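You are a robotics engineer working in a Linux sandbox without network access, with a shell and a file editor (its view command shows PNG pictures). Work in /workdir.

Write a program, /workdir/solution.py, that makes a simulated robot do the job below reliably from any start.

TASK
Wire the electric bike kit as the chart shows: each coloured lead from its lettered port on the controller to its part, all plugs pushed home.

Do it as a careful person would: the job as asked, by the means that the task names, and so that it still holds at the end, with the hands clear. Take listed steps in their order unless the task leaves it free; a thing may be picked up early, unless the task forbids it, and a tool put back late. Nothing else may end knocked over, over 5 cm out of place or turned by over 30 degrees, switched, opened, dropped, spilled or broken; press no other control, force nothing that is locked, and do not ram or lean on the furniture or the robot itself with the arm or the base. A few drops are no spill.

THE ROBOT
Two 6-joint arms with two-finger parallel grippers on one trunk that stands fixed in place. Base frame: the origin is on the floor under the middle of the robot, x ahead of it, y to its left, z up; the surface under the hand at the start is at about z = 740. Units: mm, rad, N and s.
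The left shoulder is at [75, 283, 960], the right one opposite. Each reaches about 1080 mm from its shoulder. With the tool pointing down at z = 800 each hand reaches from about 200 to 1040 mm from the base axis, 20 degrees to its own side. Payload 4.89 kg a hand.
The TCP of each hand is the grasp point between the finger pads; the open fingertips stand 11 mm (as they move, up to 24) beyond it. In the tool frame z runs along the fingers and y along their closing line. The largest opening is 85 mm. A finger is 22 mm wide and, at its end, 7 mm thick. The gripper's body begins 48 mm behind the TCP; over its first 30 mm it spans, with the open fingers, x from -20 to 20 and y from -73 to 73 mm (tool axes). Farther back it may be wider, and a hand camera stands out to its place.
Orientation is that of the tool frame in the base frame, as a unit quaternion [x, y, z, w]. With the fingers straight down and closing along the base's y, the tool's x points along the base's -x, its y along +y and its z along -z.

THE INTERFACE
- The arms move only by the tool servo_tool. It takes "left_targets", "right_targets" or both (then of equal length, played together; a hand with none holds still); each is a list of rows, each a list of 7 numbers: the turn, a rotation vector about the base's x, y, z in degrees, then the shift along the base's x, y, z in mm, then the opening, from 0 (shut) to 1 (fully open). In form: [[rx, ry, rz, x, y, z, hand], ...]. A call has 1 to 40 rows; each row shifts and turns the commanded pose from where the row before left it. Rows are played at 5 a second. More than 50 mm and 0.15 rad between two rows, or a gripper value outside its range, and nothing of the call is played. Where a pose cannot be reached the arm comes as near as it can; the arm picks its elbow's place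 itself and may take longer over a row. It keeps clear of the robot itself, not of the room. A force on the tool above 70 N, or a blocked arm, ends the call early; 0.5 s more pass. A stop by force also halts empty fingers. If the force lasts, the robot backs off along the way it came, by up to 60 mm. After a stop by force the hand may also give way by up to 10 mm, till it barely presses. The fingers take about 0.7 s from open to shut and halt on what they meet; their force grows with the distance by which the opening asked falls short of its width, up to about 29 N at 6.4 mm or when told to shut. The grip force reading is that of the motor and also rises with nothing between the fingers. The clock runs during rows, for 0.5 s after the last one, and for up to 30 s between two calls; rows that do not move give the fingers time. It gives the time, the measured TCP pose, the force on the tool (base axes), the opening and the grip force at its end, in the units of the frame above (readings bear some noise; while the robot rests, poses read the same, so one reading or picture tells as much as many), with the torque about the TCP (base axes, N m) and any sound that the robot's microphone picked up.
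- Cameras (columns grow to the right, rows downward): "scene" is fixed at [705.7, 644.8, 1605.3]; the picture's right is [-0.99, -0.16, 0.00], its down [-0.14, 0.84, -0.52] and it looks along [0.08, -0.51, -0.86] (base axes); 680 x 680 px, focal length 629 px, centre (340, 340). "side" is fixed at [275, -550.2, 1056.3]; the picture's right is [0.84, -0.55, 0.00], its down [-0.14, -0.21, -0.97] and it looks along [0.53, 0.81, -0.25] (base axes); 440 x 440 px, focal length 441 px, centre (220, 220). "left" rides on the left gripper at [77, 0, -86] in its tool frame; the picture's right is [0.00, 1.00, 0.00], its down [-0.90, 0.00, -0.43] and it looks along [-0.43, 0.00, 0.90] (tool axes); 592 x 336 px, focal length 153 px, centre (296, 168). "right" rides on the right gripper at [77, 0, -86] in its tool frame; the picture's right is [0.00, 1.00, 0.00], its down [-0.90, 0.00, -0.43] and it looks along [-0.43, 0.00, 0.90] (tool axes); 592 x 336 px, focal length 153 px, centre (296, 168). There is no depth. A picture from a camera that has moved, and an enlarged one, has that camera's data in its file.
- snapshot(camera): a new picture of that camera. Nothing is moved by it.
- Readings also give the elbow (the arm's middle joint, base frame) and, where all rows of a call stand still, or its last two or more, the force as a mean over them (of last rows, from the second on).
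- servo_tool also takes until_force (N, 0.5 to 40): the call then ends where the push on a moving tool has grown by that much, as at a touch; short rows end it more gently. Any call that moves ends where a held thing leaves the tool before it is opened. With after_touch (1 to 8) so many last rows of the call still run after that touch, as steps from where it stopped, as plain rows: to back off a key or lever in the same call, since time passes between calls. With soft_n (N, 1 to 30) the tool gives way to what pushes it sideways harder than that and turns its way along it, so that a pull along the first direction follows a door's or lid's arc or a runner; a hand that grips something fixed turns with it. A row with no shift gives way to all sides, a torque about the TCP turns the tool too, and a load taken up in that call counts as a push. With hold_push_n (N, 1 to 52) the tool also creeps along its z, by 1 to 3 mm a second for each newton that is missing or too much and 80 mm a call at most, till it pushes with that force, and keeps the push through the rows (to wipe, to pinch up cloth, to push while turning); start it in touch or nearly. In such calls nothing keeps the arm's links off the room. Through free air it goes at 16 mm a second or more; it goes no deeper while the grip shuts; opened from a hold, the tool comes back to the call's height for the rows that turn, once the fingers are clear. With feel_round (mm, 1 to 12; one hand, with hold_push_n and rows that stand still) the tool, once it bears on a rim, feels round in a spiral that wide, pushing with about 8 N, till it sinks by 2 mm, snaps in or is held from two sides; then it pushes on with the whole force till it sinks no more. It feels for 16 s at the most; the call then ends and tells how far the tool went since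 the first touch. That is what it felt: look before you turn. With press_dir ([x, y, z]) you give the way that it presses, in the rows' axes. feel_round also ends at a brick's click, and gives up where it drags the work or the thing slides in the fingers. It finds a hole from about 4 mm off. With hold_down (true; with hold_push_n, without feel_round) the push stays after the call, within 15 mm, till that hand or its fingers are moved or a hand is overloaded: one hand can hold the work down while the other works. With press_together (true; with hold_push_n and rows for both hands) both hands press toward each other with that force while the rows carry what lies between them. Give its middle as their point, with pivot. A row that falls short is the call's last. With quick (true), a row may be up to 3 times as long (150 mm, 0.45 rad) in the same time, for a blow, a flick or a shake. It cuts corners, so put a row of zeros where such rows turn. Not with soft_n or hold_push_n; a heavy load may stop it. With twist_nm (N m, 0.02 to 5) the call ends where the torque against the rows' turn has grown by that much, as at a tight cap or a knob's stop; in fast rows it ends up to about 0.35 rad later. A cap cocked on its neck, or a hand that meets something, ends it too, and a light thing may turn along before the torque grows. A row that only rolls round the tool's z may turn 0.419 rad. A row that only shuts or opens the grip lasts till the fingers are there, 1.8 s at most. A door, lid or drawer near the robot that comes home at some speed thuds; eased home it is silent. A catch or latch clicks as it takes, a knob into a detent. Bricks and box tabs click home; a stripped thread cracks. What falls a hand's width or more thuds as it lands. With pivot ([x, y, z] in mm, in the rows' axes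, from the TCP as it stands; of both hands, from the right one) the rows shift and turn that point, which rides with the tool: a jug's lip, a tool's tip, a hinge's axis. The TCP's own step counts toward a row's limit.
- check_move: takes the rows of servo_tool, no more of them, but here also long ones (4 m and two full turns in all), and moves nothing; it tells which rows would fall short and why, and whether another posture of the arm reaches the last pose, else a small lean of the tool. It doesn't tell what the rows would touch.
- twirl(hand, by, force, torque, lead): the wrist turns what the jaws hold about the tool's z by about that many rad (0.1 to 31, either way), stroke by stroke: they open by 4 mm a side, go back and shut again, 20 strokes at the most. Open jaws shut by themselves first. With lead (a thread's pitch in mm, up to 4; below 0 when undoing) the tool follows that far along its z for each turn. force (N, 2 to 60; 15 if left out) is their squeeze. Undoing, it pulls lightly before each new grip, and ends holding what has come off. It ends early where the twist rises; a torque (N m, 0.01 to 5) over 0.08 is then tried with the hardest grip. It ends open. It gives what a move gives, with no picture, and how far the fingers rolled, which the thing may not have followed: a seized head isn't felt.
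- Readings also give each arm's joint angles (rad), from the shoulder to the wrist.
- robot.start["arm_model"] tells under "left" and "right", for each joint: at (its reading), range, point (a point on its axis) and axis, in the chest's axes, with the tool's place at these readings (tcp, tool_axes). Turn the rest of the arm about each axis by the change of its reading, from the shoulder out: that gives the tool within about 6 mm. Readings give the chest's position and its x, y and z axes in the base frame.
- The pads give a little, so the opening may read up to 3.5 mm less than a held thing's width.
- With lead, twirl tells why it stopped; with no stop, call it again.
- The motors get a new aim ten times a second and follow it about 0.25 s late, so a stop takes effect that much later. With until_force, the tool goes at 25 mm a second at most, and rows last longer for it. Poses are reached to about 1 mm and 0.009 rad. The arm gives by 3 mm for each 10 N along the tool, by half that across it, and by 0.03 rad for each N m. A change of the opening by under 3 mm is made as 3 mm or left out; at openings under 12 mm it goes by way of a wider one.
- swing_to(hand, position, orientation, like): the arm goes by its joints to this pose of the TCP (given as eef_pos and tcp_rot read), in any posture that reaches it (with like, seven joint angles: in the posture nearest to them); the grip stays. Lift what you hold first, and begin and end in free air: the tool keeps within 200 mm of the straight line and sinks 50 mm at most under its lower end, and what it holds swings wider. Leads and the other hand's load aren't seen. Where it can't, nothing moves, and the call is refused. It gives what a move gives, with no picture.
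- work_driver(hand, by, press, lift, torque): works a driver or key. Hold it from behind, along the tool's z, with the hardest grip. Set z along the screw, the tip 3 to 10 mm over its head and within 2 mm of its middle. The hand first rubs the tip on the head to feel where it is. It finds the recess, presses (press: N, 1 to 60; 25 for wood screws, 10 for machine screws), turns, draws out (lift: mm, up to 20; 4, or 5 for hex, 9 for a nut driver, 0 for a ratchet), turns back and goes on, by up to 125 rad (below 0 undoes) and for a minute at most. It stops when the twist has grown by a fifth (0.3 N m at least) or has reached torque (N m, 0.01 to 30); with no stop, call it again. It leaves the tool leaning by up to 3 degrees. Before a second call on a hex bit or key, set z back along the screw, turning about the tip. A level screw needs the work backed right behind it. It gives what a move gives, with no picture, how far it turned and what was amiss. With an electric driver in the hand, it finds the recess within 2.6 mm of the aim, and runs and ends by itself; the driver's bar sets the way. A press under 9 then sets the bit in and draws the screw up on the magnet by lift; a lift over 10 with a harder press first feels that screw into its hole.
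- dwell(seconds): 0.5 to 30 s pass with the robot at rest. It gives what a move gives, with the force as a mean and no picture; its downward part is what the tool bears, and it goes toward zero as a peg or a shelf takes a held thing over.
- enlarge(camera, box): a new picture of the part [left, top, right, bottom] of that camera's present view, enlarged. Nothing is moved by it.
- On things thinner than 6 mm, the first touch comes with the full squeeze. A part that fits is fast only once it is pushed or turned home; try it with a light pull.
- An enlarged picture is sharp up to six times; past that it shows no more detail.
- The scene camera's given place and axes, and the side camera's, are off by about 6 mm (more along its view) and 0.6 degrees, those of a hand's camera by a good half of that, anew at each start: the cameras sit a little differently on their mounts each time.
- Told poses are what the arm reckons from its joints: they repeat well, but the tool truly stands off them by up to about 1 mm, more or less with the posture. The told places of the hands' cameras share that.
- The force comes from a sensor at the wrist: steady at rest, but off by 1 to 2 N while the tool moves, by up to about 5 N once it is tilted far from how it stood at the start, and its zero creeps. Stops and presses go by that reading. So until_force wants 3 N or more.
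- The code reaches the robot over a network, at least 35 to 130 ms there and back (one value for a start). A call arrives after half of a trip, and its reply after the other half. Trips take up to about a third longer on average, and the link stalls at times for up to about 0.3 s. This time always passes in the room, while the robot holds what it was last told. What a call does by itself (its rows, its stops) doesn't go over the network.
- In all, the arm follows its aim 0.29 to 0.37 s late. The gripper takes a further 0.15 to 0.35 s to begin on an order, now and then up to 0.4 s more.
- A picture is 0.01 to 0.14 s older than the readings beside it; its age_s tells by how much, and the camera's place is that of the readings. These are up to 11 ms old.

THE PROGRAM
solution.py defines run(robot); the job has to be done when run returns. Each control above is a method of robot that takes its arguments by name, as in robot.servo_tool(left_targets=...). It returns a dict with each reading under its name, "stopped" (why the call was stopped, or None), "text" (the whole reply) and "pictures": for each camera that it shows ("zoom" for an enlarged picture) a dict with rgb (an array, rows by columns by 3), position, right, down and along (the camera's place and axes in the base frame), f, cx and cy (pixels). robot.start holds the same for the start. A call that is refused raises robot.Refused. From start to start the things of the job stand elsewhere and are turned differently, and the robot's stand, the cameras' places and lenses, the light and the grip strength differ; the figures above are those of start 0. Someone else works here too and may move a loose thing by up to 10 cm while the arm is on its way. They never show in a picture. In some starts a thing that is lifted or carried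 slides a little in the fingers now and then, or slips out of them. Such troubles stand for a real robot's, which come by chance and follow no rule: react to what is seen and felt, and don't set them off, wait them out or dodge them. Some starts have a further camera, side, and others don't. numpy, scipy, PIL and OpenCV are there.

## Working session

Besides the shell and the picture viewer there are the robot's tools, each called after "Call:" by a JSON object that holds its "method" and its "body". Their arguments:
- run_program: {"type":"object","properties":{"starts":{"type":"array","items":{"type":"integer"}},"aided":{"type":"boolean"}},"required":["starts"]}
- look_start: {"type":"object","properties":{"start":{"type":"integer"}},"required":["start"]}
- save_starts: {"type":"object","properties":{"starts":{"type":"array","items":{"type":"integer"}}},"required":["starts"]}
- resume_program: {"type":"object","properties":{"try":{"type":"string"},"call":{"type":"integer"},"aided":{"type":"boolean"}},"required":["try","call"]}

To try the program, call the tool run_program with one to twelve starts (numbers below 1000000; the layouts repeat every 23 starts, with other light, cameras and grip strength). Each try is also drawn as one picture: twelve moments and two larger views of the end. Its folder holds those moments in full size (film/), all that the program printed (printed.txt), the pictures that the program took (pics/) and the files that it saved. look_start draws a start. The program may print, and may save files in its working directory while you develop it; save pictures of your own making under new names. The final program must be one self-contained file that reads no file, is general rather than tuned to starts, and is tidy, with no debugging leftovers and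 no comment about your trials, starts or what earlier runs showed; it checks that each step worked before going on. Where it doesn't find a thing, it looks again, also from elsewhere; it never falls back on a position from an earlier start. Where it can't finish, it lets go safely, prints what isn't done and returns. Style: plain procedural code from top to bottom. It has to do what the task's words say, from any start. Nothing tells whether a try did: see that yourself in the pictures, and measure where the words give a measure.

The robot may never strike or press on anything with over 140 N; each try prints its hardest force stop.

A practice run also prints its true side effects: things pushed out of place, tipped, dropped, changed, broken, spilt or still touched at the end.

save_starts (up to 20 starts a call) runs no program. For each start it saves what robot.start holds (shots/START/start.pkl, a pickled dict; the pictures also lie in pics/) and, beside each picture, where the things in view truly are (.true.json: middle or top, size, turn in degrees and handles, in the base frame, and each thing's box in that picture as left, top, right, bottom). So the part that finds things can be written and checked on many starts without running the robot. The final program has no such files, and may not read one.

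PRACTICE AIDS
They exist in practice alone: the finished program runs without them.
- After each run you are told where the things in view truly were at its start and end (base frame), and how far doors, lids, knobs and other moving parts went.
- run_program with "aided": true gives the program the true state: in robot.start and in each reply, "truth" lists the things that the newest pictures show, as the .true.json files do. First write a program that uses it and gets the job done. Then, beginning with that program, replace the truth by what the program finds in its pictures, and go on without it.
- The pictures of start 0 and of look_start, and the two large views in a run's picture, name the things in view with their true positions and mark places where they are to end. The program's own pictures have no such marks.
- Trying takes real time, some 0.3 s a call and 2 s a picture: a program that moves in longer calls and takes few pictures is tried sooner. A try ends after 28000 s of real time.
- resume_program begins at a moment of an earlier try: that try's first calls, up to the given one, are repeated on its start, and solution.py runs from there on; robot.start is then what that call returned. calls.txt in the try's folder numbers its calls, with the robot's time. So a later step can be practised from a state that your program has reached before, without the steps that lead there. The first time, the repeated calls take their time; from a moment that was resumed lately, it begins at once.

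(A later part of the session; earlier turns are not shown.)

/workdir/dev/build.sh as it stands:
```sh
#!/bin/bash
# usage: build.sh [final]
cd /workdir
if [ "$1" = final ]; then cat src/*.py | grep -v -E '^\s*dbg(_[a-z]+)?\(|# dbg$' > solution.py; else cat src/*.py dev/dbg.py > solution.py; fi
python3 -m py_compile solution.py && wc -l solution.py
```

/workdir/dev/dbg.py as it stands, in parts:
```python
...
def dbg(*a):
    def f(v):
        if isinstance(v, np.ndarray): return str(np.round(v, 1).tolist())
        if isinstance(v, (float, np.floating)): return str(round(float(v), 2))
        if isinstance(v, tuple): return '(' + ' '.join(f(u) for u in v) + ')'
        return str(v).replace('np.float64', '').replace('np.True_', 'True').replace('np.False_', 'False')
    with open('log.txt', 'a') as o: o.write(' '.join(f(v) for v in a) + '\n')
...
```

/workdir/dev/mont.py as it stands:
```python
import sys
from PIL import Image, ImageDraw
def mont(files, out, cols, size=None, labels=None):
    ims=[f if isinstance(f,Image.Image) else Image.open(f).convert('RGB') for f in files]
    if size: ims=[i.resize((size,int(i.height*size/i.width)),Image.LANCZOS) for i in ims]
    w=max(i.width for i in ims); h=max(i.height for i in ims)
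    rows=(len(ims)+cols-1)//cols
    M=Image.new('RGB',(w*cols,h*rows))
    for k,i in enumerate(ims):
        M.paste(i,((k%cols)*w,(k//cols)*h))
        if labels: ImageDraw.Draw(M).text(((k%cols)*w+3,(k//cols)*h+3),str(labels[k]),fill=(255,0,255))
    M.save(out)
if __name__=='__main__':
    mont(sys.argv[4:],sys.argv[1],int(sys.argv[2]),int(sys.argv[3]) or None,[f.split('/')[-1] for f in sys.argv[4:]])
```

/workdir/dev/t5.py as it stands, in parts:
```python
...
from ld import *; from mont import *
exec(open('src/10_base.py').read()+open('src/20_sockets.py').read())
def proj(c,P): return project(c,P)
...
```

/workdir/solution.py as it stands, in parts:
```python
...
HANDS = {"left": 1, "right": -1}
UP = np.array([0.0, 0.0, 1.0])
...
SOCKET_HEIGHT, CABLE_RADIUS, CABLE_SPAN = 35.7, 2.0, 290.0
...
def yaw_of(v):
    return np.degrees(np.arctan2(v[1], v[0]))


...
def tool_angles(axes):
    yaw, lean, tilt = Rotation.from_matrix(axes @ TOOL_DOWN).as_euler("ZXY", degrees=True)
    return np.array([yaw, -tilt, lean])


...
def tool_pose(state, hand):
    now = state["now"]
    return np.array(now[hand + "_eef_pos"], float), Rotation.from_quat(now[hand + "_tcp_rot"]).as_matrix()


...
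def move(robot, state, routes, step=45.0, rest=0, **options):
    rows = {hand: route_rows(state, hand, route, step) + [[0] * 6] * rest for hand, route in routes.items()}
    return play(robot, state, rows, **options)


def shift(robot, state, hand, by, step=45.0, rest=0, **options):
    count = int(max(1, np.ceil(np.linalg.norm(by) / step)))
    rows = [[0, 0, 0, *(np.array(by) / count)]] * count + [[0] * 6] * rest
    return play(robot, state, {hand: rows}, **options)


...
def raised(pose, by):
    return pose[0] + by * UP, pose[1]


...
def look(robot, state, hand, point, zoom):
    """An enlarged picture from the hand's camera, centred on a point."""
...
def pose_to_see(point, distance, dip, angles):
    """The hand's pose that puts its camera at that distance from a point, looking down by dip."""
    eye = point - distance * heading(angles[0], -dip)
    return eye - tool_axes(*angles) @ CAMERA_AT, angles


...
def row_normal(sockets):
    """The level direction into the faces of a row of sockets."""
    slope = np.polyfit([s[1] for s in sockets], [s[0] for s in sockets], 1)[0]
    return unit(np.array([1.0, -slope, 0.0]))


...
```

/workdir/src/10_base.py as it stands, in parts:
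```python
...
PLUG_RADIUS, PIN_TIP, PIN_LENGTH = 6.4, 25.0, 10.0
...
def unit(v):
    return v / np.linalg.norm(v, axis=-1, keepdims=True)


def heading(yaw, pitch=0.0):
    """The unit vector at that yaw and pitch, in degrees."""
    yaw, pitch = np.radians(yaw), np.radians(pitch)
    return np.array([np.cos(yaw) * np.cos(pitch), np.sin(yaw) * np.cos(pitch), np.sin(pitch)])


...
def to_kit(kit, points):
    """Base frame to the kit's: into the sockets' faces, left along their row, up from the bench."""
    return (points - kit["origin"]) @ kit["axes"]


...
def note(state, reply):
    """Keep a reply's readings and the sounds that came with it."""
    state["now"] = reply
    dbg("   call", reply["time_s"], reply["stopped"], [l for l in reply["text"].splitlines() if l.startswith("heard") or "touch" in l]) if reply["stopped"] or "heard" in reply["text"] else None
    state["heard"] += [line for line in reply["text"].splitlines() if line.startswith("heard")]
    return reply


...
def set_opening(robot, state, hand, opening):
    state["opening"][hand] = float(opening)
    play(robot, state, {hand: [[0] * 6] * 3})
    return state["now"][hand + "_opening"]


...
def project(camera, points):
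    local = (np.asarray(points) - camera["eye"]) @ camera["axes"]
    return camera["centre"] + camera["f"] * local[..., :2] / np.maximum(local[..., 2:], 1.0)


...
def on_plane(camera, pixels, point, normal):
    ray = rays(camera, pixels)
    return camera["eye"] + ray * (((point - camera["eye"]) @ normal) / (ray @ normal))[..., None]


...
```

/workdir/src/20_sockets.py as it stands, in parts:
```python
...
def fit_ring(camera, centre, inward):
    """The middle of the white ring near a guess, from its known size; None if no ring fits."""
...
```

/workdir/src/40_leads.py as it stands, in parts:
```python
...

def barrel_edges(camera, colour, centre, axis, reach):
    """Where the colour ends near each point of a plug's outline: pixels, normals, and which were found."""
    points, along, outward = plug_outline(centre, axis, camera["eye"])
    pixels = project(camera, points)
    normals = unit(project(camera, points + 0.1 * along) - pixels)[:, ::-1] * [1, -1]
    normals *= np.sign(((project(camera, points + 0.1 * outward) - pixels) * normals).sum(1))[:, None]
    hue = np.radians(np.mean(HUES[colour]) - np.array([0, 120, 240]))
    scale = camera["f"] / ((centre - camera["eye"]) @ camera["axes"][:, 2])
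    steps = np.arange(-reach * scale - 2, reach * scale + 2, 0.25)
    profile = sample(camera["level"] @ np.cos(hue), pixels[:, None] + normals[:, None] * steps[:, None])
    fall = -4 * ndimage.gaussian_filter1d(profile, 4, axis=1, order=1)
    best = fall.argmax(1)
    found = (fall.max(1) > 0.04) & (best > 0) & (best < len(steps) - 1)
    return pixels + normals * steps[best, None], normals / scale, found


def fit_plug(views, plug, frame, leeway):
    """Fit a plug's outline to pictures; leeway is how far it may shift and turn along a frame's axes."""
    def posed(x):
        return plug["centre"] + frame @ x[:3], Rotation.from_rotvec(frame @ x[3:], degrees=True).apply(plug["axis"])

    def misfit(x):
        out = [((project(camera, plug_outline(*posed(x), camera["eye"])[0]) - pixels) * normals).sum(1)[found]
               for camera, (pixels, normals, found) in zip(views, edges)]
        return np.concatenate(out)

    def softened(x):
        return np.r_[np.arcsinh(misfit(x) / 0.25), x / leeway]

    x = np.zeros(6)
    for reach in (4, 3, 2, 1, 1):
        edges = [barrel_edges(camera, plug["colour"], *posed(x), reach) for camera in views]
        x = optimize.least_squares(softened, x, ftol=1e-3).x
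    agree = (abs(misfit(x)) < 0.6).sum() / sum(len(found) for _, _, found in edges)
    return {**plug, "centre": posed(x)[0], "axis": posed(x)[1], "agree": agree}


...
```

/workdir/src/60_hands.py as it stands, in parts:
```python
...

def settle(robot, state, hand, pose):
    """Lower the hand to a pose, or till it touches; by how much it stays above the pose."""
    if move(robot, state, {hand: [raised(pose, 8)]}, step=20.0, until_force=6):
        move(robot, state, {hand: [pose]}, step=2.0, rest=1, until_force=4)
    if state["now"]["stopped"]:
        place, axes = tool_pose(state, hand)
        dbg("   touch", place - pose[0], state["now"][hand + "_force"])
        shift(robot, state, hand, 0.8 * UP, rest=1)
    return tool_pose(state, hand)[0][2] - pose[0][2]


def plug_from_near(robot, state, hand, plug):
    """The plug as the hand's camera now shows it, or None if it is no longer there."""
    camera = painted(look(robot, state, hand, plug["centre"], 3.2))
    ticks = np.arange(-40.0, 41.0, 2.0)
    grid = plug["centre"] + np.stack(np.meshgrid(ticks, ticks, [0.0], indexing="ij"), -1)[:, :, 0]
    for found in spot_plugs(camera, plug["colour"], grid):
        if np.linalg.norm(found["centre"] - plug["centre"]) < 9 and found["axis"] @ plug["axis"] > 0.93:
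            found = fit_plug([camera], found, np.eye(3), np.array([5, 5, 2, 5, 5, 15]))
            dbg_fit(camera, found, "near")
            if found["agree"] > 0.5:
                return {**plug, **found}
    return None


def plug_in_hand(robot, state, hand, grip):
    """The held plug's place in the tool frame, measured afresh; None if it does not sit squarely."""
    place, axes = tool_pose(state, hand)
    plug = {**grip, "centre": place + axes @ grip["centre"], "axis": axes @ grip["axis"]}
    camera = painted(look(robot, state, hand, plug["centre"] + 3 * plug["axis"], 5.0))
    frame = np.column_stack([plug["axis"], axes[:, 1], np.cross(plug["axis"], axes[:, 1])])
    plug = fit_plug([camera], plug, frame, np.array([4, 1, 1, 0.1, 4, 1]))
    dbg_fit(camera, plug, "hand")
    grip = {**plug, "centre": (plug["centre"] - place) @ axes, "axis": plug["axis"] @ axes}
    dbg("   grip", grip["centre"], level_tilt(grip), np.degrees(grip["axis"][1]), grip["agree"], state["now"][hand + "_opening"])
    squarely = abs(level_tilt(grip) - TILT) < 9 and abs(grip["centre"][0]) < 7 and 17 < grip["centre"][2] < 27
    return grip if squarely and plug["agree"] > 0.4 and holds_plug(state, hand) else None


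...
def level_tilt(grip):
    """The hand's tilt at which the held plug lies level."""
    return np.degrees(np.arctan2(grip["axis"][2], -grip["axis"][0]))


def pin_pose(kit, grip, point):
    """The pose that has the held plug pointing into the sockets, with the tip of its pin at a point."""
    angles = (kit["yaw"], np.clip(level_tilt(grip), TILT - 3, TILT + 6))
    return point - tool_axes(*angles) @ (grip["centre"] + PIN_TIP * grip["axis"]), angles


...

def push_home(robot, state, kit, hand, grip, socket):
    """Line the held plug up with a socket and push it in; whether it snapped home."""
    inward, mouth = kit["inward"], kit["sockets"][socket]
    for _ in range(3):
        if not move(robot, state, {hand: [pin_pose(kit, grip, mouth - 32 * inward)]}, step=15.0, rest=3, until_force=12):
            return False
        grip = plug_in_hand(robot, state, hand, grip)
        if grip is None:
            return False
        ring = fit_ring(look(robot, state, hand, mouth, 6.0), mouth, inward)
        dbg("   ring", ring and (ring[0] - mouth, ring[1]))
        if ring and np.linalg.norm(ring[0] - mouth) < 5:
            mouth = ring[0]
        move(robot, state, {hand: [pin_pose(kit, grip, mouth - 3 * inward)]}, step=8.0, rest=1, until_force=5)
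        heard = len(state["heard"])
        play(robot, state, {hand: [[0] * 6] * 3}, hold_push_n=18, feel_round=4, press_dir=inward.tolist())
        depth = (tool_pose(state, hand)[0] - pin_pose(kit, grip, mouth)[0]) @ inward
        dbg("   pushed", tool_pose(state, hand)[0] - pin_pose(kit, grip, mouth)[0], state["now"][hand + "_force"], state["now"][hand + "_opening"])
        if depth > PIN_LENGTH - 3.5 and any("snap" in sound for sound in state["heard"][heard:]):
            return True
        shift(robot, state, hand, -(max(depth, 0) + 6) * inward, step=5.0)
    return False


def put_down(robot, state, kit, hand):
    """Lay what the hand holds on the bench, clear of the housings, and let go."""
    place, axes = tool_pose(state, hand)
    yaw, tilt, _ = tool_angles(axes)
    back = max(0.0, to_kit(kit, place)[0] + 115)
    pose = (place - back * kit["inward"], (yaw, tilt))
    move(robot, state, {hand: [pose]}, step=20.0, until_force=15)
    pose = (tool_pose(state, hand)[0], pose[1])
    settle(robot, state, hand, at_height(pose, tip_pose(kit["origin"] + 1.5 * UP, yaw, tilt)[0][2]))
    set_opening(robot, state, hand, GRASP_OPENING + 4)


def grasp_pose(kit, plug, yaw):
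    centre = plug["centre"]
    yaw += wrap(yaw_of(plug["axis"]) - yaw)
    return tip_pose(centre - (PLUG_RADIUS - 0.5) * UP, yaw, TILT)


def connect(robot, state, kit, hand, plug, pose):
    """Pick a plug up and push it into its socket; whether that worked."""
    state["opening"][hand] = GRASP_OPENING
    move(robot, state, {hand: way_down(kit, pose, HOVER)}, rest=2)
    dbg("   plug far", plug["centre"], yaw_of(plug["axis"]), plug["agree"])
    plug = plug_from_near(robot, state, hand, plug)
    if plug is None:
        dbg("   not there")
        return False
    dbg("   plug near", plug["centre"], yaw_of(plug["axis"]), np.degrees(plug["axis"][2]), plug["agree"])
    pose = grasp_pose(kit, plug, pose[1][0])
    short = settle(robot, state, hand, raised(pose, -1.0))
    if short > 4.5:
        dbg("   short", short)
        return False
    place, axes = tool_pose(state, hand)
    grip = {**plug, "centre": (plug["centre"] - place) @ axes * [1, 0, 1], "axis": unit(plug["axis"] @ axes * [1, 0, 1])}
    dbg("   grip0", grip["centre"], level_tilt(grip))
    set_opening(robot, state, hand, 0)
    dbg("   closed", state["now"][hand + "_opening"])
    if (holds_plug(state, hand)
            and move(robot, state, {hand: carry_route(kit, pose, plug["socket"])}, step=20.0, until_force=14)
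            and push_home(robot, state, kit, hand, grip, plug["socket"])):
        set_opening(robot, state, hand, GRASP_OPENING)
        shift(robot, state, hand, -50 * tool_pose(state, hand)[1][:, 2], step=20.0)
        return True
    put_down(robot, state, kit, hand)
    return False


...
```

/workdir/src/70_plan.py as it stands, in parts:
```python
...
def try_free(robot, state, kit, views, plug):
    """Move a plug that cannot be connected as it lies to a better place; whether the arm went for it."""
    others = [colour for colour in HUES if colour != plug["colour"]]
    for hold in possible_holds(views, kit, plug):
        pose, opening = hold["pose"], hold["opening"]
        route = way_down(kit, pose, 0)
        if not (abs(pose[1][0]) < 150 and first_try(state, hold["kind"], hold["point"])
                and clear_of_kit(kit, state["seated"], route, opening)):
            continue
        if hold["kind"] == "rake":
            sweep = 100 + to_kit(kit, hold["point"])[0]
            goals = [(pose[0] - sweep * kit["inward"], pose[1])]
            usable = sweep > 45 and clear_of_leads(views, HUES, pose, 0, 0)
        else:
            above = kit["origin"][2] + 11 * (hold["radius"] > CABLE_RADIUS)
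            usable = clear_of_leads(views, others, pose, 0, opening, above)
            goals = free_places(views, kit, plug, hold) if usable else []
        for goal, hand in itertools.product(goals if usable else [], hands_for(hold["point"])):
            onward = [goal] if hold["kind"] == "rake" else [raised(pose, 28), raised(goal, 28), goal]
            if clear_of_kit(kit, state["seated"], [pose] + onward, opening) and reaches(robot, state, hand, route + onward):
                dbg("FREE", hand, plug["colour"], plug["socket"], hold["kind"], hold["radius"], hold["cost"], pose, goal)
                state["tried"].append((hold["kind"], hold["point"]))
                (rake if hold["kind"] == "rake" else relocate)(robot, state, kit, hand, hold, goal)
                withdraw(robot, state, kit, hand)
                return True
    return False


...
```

View /workdir/v/a.png

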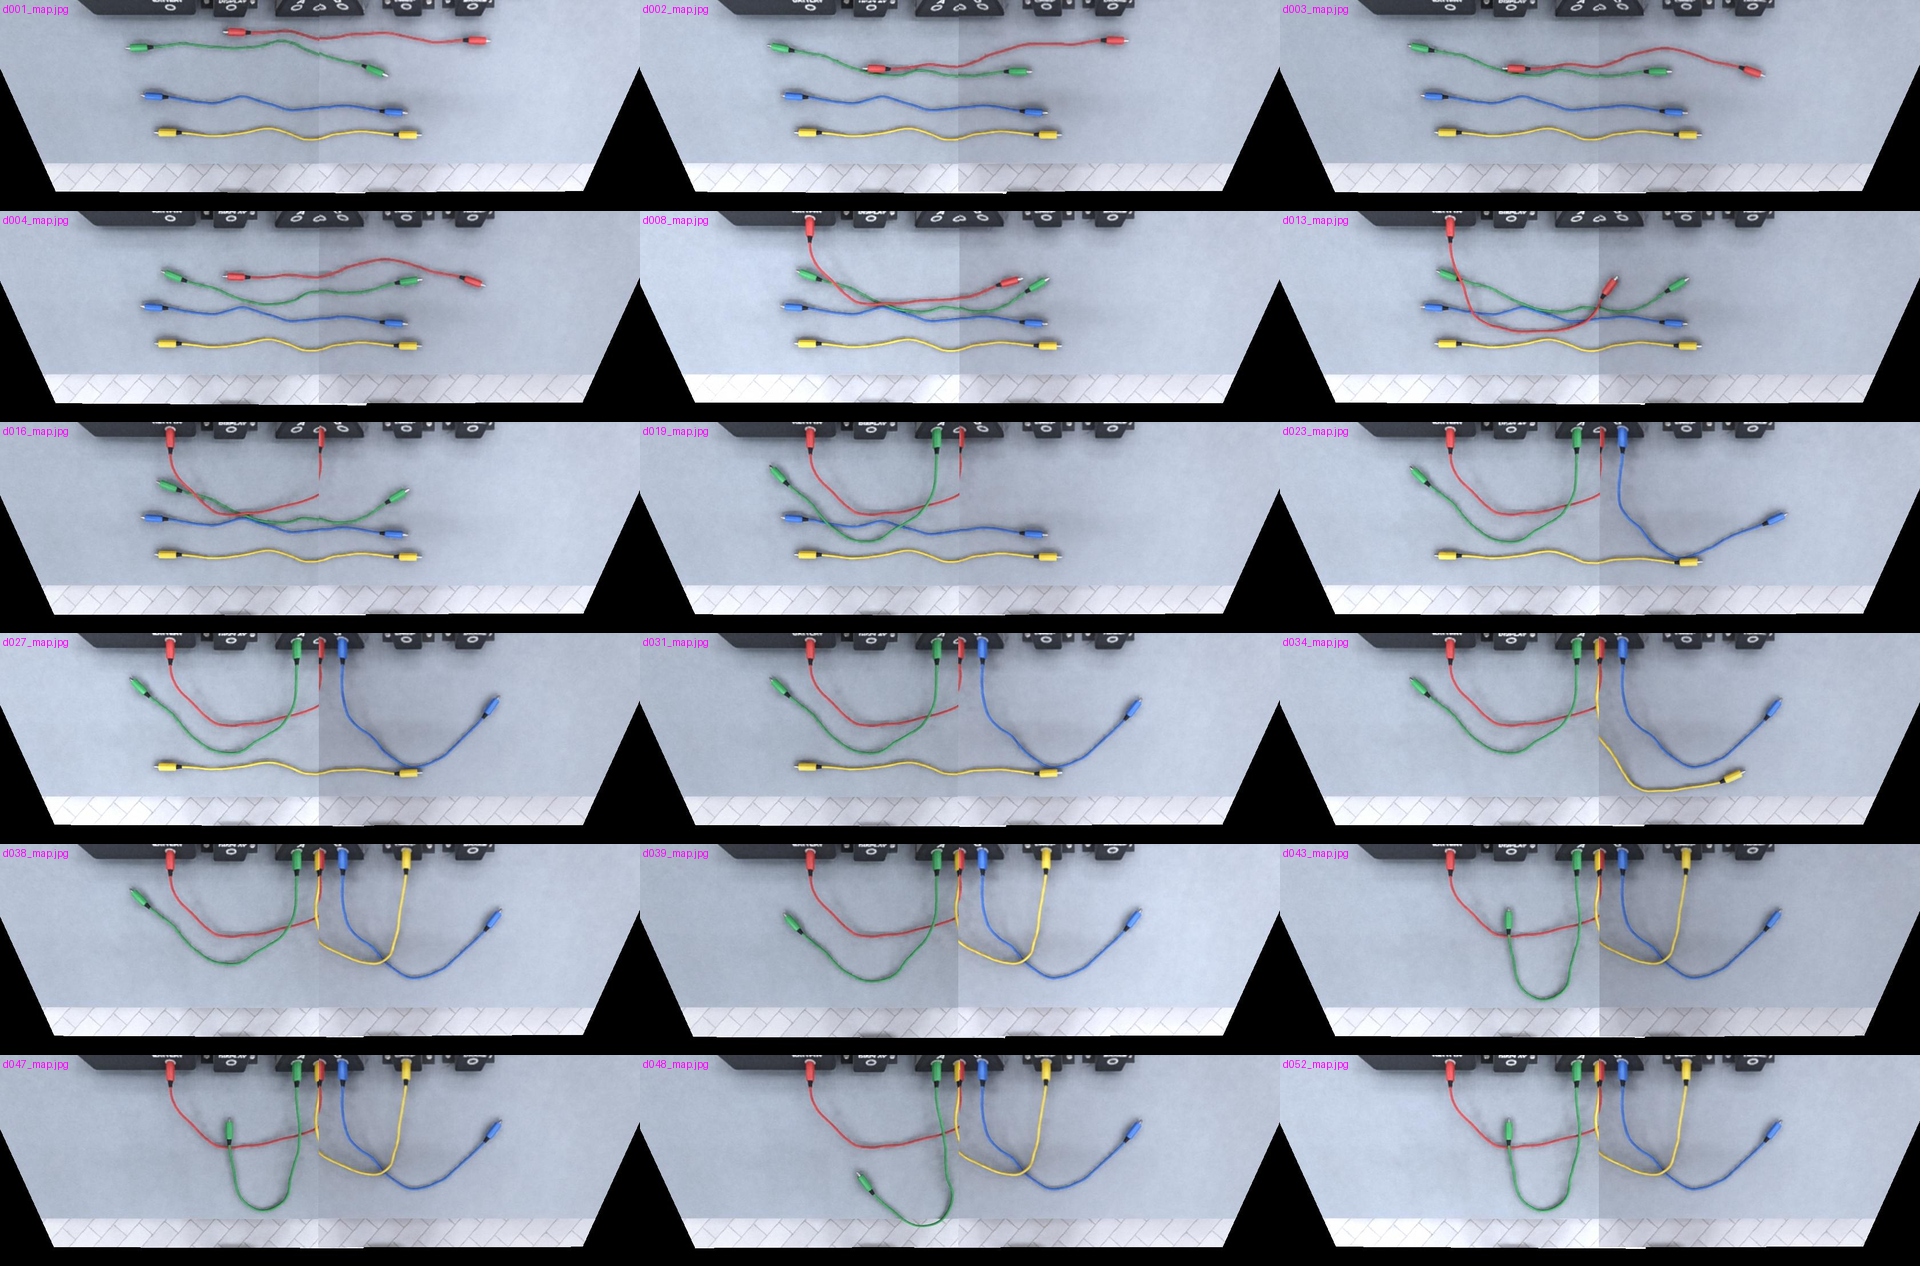

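```bash
cd /workdir && grep -A1 "it sank" runs/012_start13/log.txt | sed 's/stopped in row.*measured one//' | grep -v '^--' | paste - - | cut -c1-200; cd runs/012_start13; python3 ../../dev/mont.py ../../v/a.png 2 900 d005* d006* d010* d012* d022* d025*
```

```text
   call 169.6  ['the left tool went since the first touch: [5.7, 1.3, 2.9]']	   pushed [9.9, 0.7, 2.8] [-1.2, 0.2, 0.1] 12.2
   call 181.6  ['the left tool went since the first touch: [8.4, -0.2, 1.9]', 'heard: snap']	   pushed [14.1, -1.0, 0.9] [-2.4, 0.4, 0.4] 12.2
   call 225.8  ['the right tool went since the first touch: [6.5, 0.4, 3.3]']	   pushed [10.6, 0.5, 3.4] [-2.3, 0.3, -0.7] 12.2
   call 238.9  ['the right tool went since the first touch: [6.0, 0.3, 3.8]']	   pushed [12.0, 0.1, 3.0] [-2.2, 0.5, -0.7] 12.2
   call 289.3  ['the right tool went since the first touch: [9.1, 0.2, 2.6]', 'heard: snap']	   pushed [12.3, -0.1, 2.3] [-2.4, -0.3, -1.0] 12.2
   call 338.3  ['the left tool went since the first touch: [10.2, -0.3, 0.6]', 'heard: snap']	   pushed [16.2, -0.5, 0.4] [-1.5, -0.7, 0.3] 12.5
   call 393.9  ['the right tool went since the first touch: [6.4, 0.6, 1.2]']	   pushed [13.2, 0.4, 0.8] [-1.4, -0.2, -0.9] 12.9
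   call 406.5  ['the right tool went since the first touch: [11.2, 0.7, 0.6]', 'heard: snap']	   pushed [18.3, 0.9, 0.4] [-1.8, -0.5, -1.1] 12.5
   call 450.6  ['the right tool went since the first touch: [6.0, -0.3, 1.8]']	   pushed [12.7, -0.3, 1.7] [-3.1, -0.5, 0.1] 12.9
   call 498.4  ['the right tool went since the first touch: [5.7, 0.1, 1.6]']	   pushed [11.9, -0.3, 1.6] [-2.2, -1.2, -0.4] 12.5
   call 555.3  ['the right tool went since the first touch: [8.4, 0.2, 1.7]', 'heard: snap']	   pushed [11.6, 1.0, 1.7] [-2.7, -1.2, -1.6] 12.2
   call 622.6  ['the right tool went since the first touch: [8.1, 0.4, 1.8]', 'heard: snap']	   pushed [15.6, 0.2, 0.7] [-3.0, -1.6, -0.7] 12.2
   call 693.0  ['the left tool went since the first touch: [5.6, -0.2, 2.6]']	   pushed [10.9, -0.9, 2.5] [-3.2, -0.6, 0.7] 12.2
   call 741.3  ['the left tool went since the first touch: [5.6, -0.1, 3.7]']	   pushed [11.9, -0.3, 3.6] [-3.1, -0.7, 1.5] 12.2
   call 822.6  ['the left tool went since the first touch: [6.1, -0.1, 3.1]']	   pushed [10.7, -0.1, 3.2] [-2.8, -0.1, 0.7] 12.2
   call 903.3  ['the left tool went since the first touch: [5.9, 0.4, 3.2]']	   pushed [11.3, -0.3, 2.9] [-1.4, -1.2, 0.7] 12.2
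   call 1044.5  ['the right tool went since the first touch: [6.8, -0.3, 2.6]']	   pushed [12.9, -0.2, 2.6] [-1.7, -1.3, 0.2] 12.5
   call 1065.0  ['the right tool went since the first touch: [6.3, -1.4, 4.5]']	   pushed [14.5, -0.6, 3.3] [-2.0, 0.3, -0.3] 12.2
   call 1115.1  ['the right tool went since the first touch: [7.5, -0.1, 1.8]']	   pushed [13.8, 0.0, 1.5] [-1.6, -0.5, -0.2] 12.5
```

View /workdir/v/a.png

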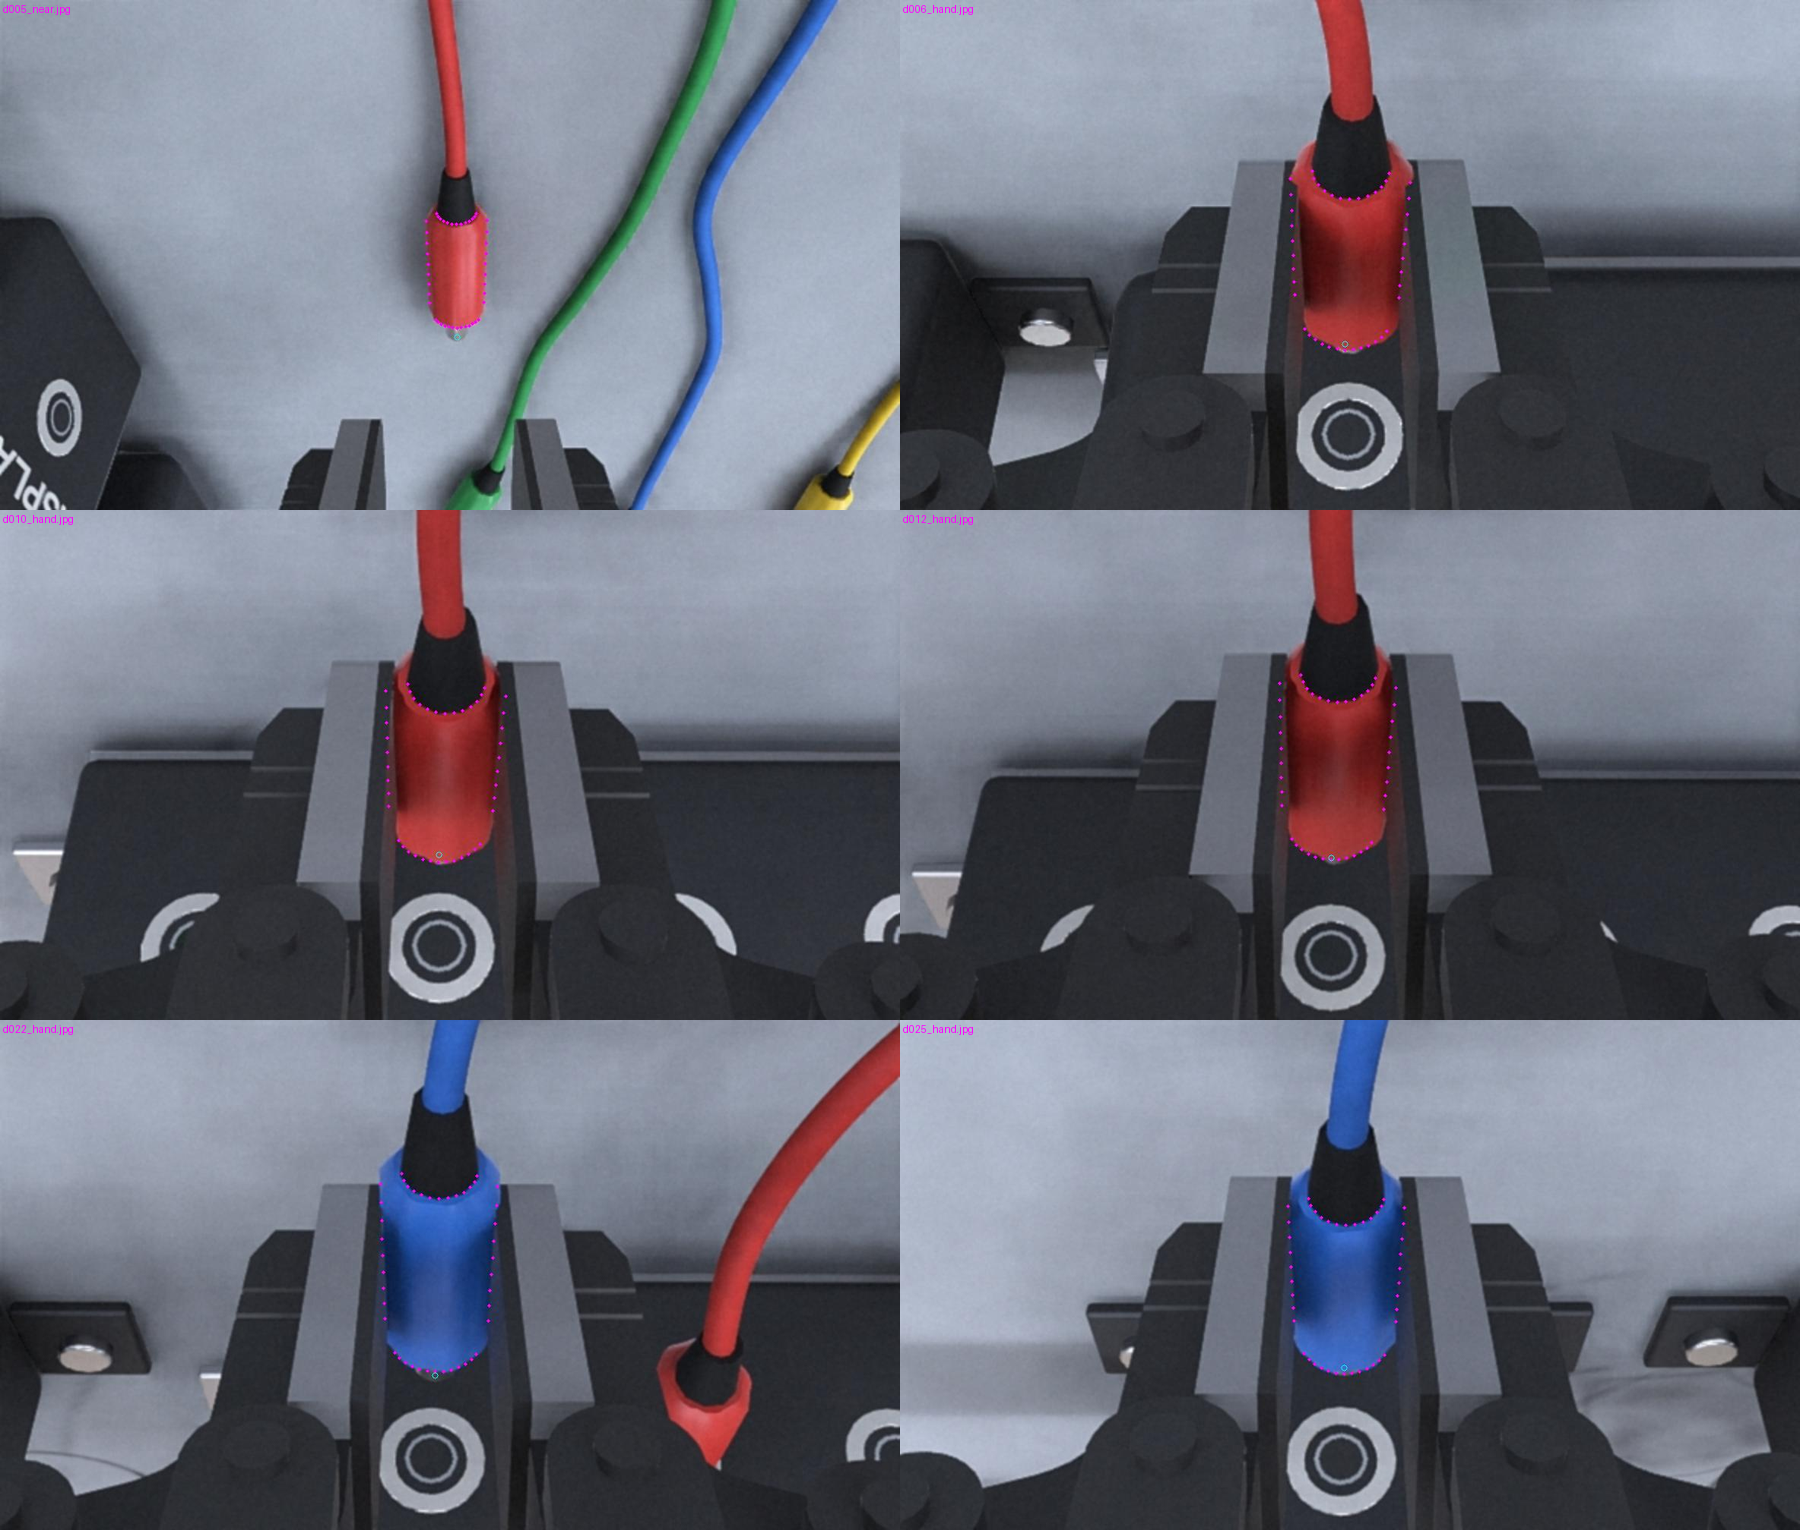

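```bash
cd /workdir && awk '$2>150 && $2<172' runs/012_start13/calls.txt; grep DBG runs/012_start13/log.txt | tail -2
cat > dev/exp.py <<'E'
import sys,re,glob
# usage: exp.py rundir body.py  -> solution.py with kit/state from that run
d,body=sys.argv[1:3]
L=open(d+'/log.txt').read().split('\n')
x=re.search(r'\[.*?\]',[l for l in L if l.startswith('DBG calib')][-1]).group(0)
so=[l for l in L if l.startswith('DBG sockets')][-1][12:]
s=''.join(open(f).read() for f in sorted(glob.glob('/workdir/src/*.py')))+open('/workdir/dev/dbg.py').read()
s+=f'''
def setup(robot):
    x=np.array({x}); sockets=np.array({so}); inward=row_normal(sockets)
    state = {{"now": robot.start, "heard": [], "opening": {{h:(0. if robot.start[h+"_opening"]<15 else robot.start[h+"_opening"]) for h in HANDS}},
             "mount": {{"left":x[:6],"right":x[7:13]}}, "seated": set(), "tried": []}}
    kit={{"sockets": sockets, "inward": inward, "yaw": yaw_of(inward), "origin": sockets.mean(0) - SOCKET_HEIGHT * UP,
            "axes": np.column_stack([inward, np.cross(UP, inward), UP])}}
    return state,kit
'''+open(body).read()
open('/workdir/solution.py','w').write(s)
E
cat > /tmp/body.py <<'E'
def run(robot):
    state,kit=setup(robot); hand='left'; mouth=kit['sockets'][0]
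    pose=pose_to_see(mouth-25*kit['inward'],300,14,(78,58))
    print(pose)
    move(robot,state,{'right':[raised(pose,120),pose]},rest=2)
    def side(n):
        c=look(robot,state,'right',mouth-25*kit['inward'],6.0); _Image.fromarray(c['rgb']).save('s_%s.png'%n)
        print(n,np.round(tool_pose(state,hand)[0]-mouth,1),np.round(tool_angles(tool_pose(state,hand)[1]),1),state['now']['left_force'],state['heard'])
    side('0')
    move(robot,state,{hand:[(tool_pose(state,hand)[0]+[29,0,0],tool_angles(tool_pose(state,hand)[1]))]},rest=2)
    side('1')
    for k in range(10):
        shift(robot,state,hand,np.array([2.,0,0]),rest=3)
        side('2%d'%k)
E
python3 dev/exp.py runs/012_start13 /tmp/body.py
```

```text
91 153.8 s servo_tool
92 156.2 s servo_tool
93 156.3 s enlarge
94 156.4 s enlarge
95 158.5 s servo_tool
96 169.6 s servo_tool
97 171.1 s servo_tool
DBG calib 65 [0.2052, 2.6071, 0.2699, 0.0023, -0.0001, 0.0051, -0.0003, -1.0248, -0.0993, -0.0077, 0.002, 0.002, -0.0035, -0.0] 0.2
DBG sockets [[848.3, 210.7, 775.9], [848.8, 113.4, 775.4], [848.2, 9.5, 775.6], [848.2, -26.6, 775.6], [848.2, -62.5, 775.6], [848.1, -98.6, 775.6], [847.8, -199.5, 775.9], [848.4, -305.0, 775.7]]
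```

Call:
{"method": "resume_program", "body": {"try": "012_start13", "call": 94}}

```text
start 13: the program ran to its end; ended at 180 s after 24 calls; force stops 0; side effects: ebike red lead a is still touched; picture: runs/013_start13/film.png
truly, at the start (base frame, mm): green lead middle [792.0, 61.0, 742.0]; green plug middle [793.0, 270.0, 746.0], turned 3.0 degrees; green plug middle [752.0, -143.0, 746.0], turned -22.0 degrees; yellow lead middle [643.0, 10.0, 742.0]; yellow plug middle [645.0, 220.0, 746.0], turned -1.0 degrees; yellow plug middle [641.0, -200.0, 746.0], turned -1.0 degrees; red lead middle [815.0, -109.0, 742.0]; red plug middle [820.0, 100.0, 746.0], turned -2.0 degrees; red plug middle [804.0, -319.0, 746.0], turned -2.0 degrees; blue lead middle [694.0, 34.0, 742.0]; blue plug middle [708.0, 243.0, 746.0], turned -4.0 degrees; blue plug middle [680.0, -175.0, 746.0], turned -4.0 degrees
truly, at the end (base frame, mm): green lead middle [718.0, 17.0, 742.0]; green plug middle [764.0, 218.0, 746.0], turned -20.0 degrees; green plug middle [747.0, -181.0, 746.0], turned 31.0 degrees; yellow lead middle [643.0, 10.0, 742.0]; yellow plug middle [645.0, 220.0, 746.0], turned -1.0 degrees; yellow plug middle [641.0, -200.0, 746.0], turned -1.0 degrees; red lead middle [735.0, 66.0, 751.0]; red plug middle [833.0, 210.0, 776.0], turned -91.0 degrees; red plug middle [752.0, -134.0, 746.0], turned 17.0 degrees; blue lead middle [694.0, 34.0, 742.0]; blue plug middle [708.0, 243.0, 746.0], turned -4.0 degrees; blue plug middle [680.0, -175.0, 746.0], turned -4.0 degrees; wiring chart middle [1128.0, 82.0, 873.0], turned -92.0 degrees
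(array([786.42628632,  37.24078982, 868.20321536]), (78, 58))
0 [-67.6   0.1  20.7] [-0.4 25.  -0.3] [0.5, -0.7, 0.7] []
1 [-38.9   0.   20.6] [-0.4 24.7 -0.2] [0.3, -0.4, -0.3] []
20 [-36.5  -0.3  20.4] [-0.4 24.7 -0.2] [0.0, -1.3, 0.2] []
21 [-35.   -0.4  20.6] [-0.5 24.6 -0.4] [-2.3, -2.7, 0.8] []
22 [-33.5  -0.7  20.7] [-0.5 24.6 -0.2] [-3.4, -2.2, 0.8] []
23 [-32.3  -0.7  20.6] [-0.5 24.4 -0.2] [-6.7, -1.3, 1.1] []
24 [-31.1  -0.6  20.6] [-0.5 24.4 -0.2] [-8.5, -1.7, 1.6] []
25 [-30.4  -0.7  20.9] [-0.4 24.2 -0.2] [-11.3, -0.2, 2.5] []
26 [-27.2  -0.8  20.6] [-0.5 24.4 -0.2] [-9.1, -1.7, 1.6] ['heard: snap']
27 [-25.6  -0.6  20.7] [-0.4 24.2 -0.3] [-12.1, -1.3, 2.3] ['heard: snap']
28 [-25.5  -0.7  20.8] [-0.4 24.  -0.2] [-17.5, -0.9, 2.8] ['heard: snap']
29 [-25.3  -0.7  20.8] [-0.4 23.7 -0.3] [-23.3, -1.4, 3.4] ['heard: snap']
```

```bash
cd /workdir/runs/013_start13; python3 ../../dev/mont.py ../../v/a.png 3 0 s_0.png s_1.png s_21.png s_25.png s_27.png s_29.png
```

```text
(no output)
```

View /workdir/v/a.png

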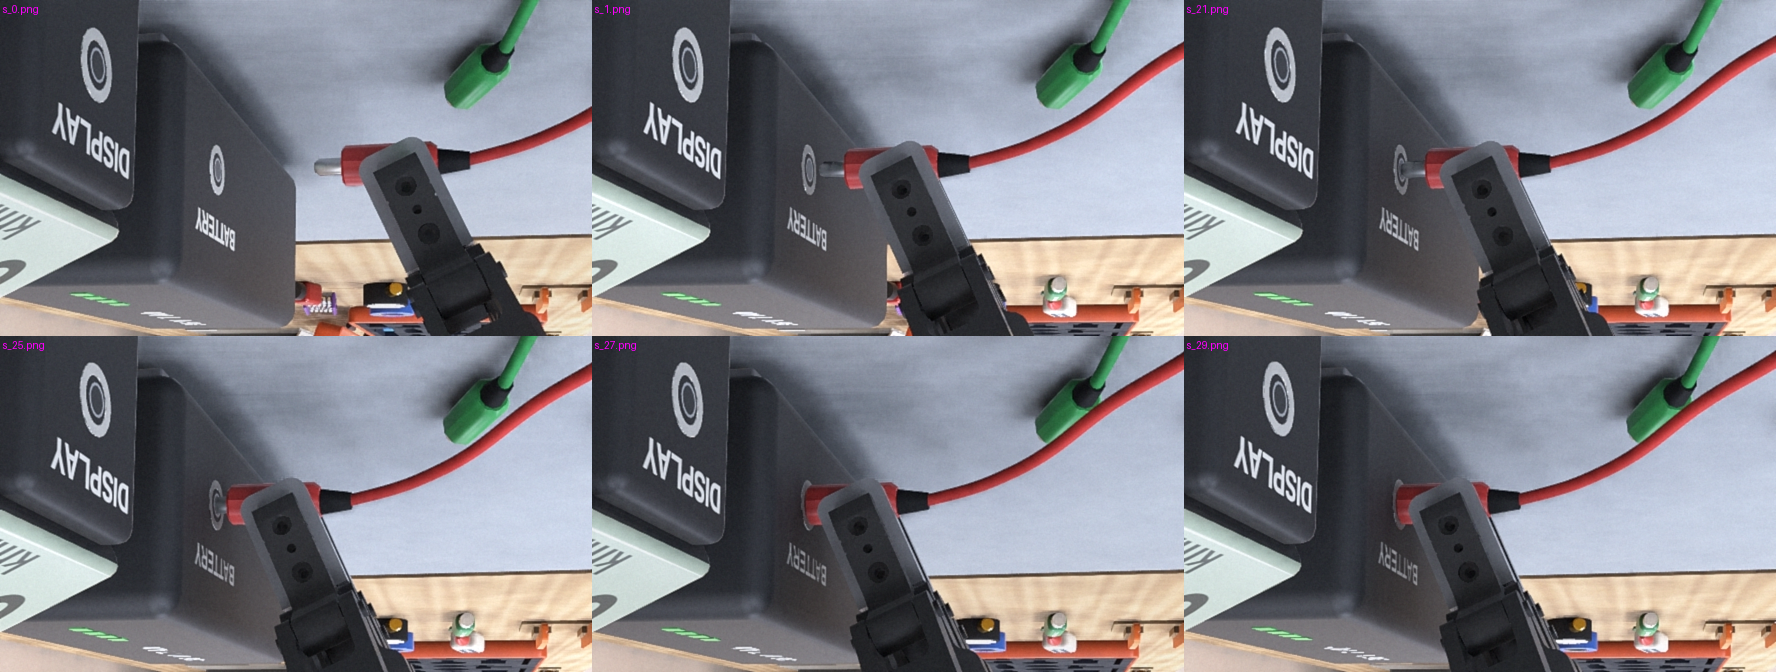

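```bash
cd /workdir && cat > /tmp/patch.py <<'E'
def sub(f,a,b):
    s=open('/workdir/src/'+f).read(); assert s.count(a)==1,(f,a,s.count(a)); open('/workdir/src/'+f,'w').write(s.replace(a,b))
def cut(f,a,b,new):
    s=open('/workdir/src/'+f).read(); i=s.index(a); j=s.index(b,i) if b else len(s); open('/workdir/src/'+f,'w').write(s[:i]+new+s[j:])
E
cp /tmp/patch.py dev/ed.py; cat > /tmp/p.py <<'E'
exec(open('/workdir/dev/ed.py').read())
f='40_leads.py'
sub(f,'''def fit_plug(views, plug, frame, leeway):
    """Fit a plug's outline to pictures; leeway is how far it may shift and turn along a frame's axes."""
''','''def fit_plug(views, plug, frame, leeway, held=False):
    """Fit a plug's outline to pictures; leeway is how far it may shift and turn along a frame's axes."""
''')
sub(f,'''def barrel_edges(camera, colour, centre, axis, reach):''','''def barrel_edges(camera, colour, centre, axis, reach, held):''')
sub(f,'''    found = (fall.max(1) > 0.04) & (best > 0) & (best < len(steps) - 1)
    return pixels + normals * steps[best, None], normals / scale, found
''','''    usable = (abs(along @ axis) < 0.5) | (not held)  # The pads hide a held plug's sides.
    found = usable & (fall.max(1) > 0.04) & (best > 0) & (best < len(steps) - 1)
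    return pixels + normals * steps[best, None], normals / max(0.25 * scale, 0.5), found, usable
''')
sub(f,"for camera, (pixels, normals, found) in zip","for camera, (pixels, normals, found, _) in zip")
sub(f,"np.arcsinh(misfit(x) / 0.25)","np.arcsinh(misfit(x))")
sub(f,"*posed(x), reach) for","*posed(x), reach, held) for")
sub(f,"agree = (abs(misfit(x)) < 0.6).sum() / sum(len(found) for _, _, found in edges)","agree = (abs(misfit(x)) < 2.4).sum() / sum(usable.sum() for *_, usable in edges)")
f='60_hands.py'
cut(f,'def settle','def plug_from_near','''def settle(robot, state, hand, pose):
    """Lower the hand to a pose, or till it touches and back a little; how far above the pose it got."""
    if move(robot, state, {hand: [raised(pose, 9)]}, step=20.0, until_force=6):
        move(robot, state, {hand: [pose]}, step=1.5, rest=2, until_force=4)
    short = tool_pose(state, hand)[0][2] - pose[0][2]
    if state["now"]["stopped"]:
        shift(robot, state, hand, 0.8 * UP, rest=1)
    return short


''')
sub(f,'def plug_from_near(robot, state, hand, plug):','def plug_from_near(robot, state, kit, hand, plug):')
sub(f,'''            if found["agree"] > 0.5:
                return {**plug, **found}
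''','''            dbg("   plug near", found["centre"], yaw_of(found["axis"]), np.degrees(found["axis"][2]), found["agree"])
            found["lying"] = to_kit(kit, found["centre"])[2] < PLUG_RADIUS + 2.3 and abs(found["axis"][2]) < 0.07
            if found["lying"]:
                found["centre"] = on_plane(camera, project(camera, found["centre"]), kit["origin"] + PLUG_RADIUS * UP, UP)
                found["axis"] = heading(yaw_of(found["axis"]))
            if found["agree"] > 0.5:
                return {**plug, **found}
''')
sub(f,"np.array([4, 1, 1, 0.1, 4, 1]))","np.array([2, 1, 0.3, 0.1, 1.5, 1]), held=True)")
sub(f,'''17 < grip["centre"][2] < 27''','''17 < grip["centre"][2] < 28''')
cut(f,'def push_home','def put_down','''def push_till_snap(robot, state, kit, hand, travel):
    """Push straight into the face, harder while the pin is only part of the way in; whether it snapped."""
    heard, start = len(state["heard"]), tool_pose(state, hand)[0]
    for force in (18, 26):
        shift(robot, state, hand, (travel + 14) * kit["inward"], step=1.5, until_force=force)
        went = (tool_pose(state, hand)[0] - start) @ kit["inward"]
        dbg("   pushed", tool_pose(state, hand)[0] - start, travel, state["now"][hand + "_force"], state["now"][hand + "_opening"])
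        if any("snap" in sound for sound in state["heard"][heard:]):
            return True
        if not travel - PIN_LENGTH + 2.5 < went < travel + 4:
            break
    return False


def insert(robot, state, kit, hand, grasped, socket):
    """Line the held plug up with a socket and push it home, aiming round the hole if it misses."""
    inward, mouth, grip = kit["inward"], kit["sockets"][socket], grasped
    for left, up in ((0, 0), (0, 2.5), (0, -2.5), (2, 0), (-2, 0)):
        if not move(robot, state, {hand: [pin_pose(kit, grip, mouth - 32 * inward)]}, step=15.0, rest=3, until_force=14):
            return False
        grip = plug_in_hand(robot, state, hand, grasped)
        if grip is None:
            return False
        ring = fit_ring(look(robot, state, hand, mouth, 6.0), mouth, inward)
        dbg("   ring", ring and (ring[0] - mouth, ring[1]))
        if ring and np.linalg.norm(ring[0] - mouth) < 5:
            mouth = ring[0]
        for _ in range(2):
            move(robot, state, {hand: [pin_pose(kit, grip, mouth + kit["axes"] @ [-5, left, up])]}, step=8.0, rest=2,
                 until_force=6)
        if push_till_snap(robot, state, kit, hand, PIN_LENGTH + 5):
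            return True
        shift(robot, state, hand, -(PIN_LENGTH + 5) * inward, step=5.0)
    return False


''')
cut(f,'    plug = plug_from_near(robot, state, hand, plug)','    set_opening(robot, state, hand, 0)\n','''    plug = plug_from_near(robot, state, kit, hand, plug)
    if plug is None:
        dbg("   not there")
        return False
    pose, feel = grasp_pose(kit, plug, pose[1][0]), 4.0 * plug["lying"]
    short = settle(robot, state, hand, raised(pose, -feel)) - feel
    dbg("   short", short)
    if short > 2.7:
        return False
    place, axes = tool_pose(state, hand)
    centre = plug["centre"] + (min(short, 1.5) * UP if plug["lying"] else 0)
    grip = {**plug, "centre": (centre - place) @ axes * [1, 0, 1], "axis": unit(plug["axis"] @ axes * [1, 0, 1])}
    dbg("   grip0", grip["centre"], level_tilt(grip))
''')
sub(f,"(PLUG_RADIUS - 0.5) * UP","PLUG_RADIUS * UP")
sub(f,"and push_home(","and insert(")
sub('70_plan.py',"sweep = 100 + to_kit","sweep = 88 + to_kit")
sub('70_plan.py',"sweep > 45","sweep > 30")
sub('10_base.py','''    dbg("   call", reply["time_s"], reply["stopped"], [l for l in reply["text"].splitlines() if l.startswith("heard") or "touch" in l]) if reply["stopped"] or "heard" in reply["text"] else None''',
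'''    dbg("   call", reply["time_s"], (reply["stopped"] or "")[:110].replace("the force on the tool changed by as much as was asked", "UF").split("; the comm")[0], [l for l in reply["text"].splitlines() if l.startswith("heard")]) if reply["stopped"] or "heard" in reply["text"] else None''')
E
python3 /tmp/p.py && dev/build.sh
```

```text
930 solution.py
```

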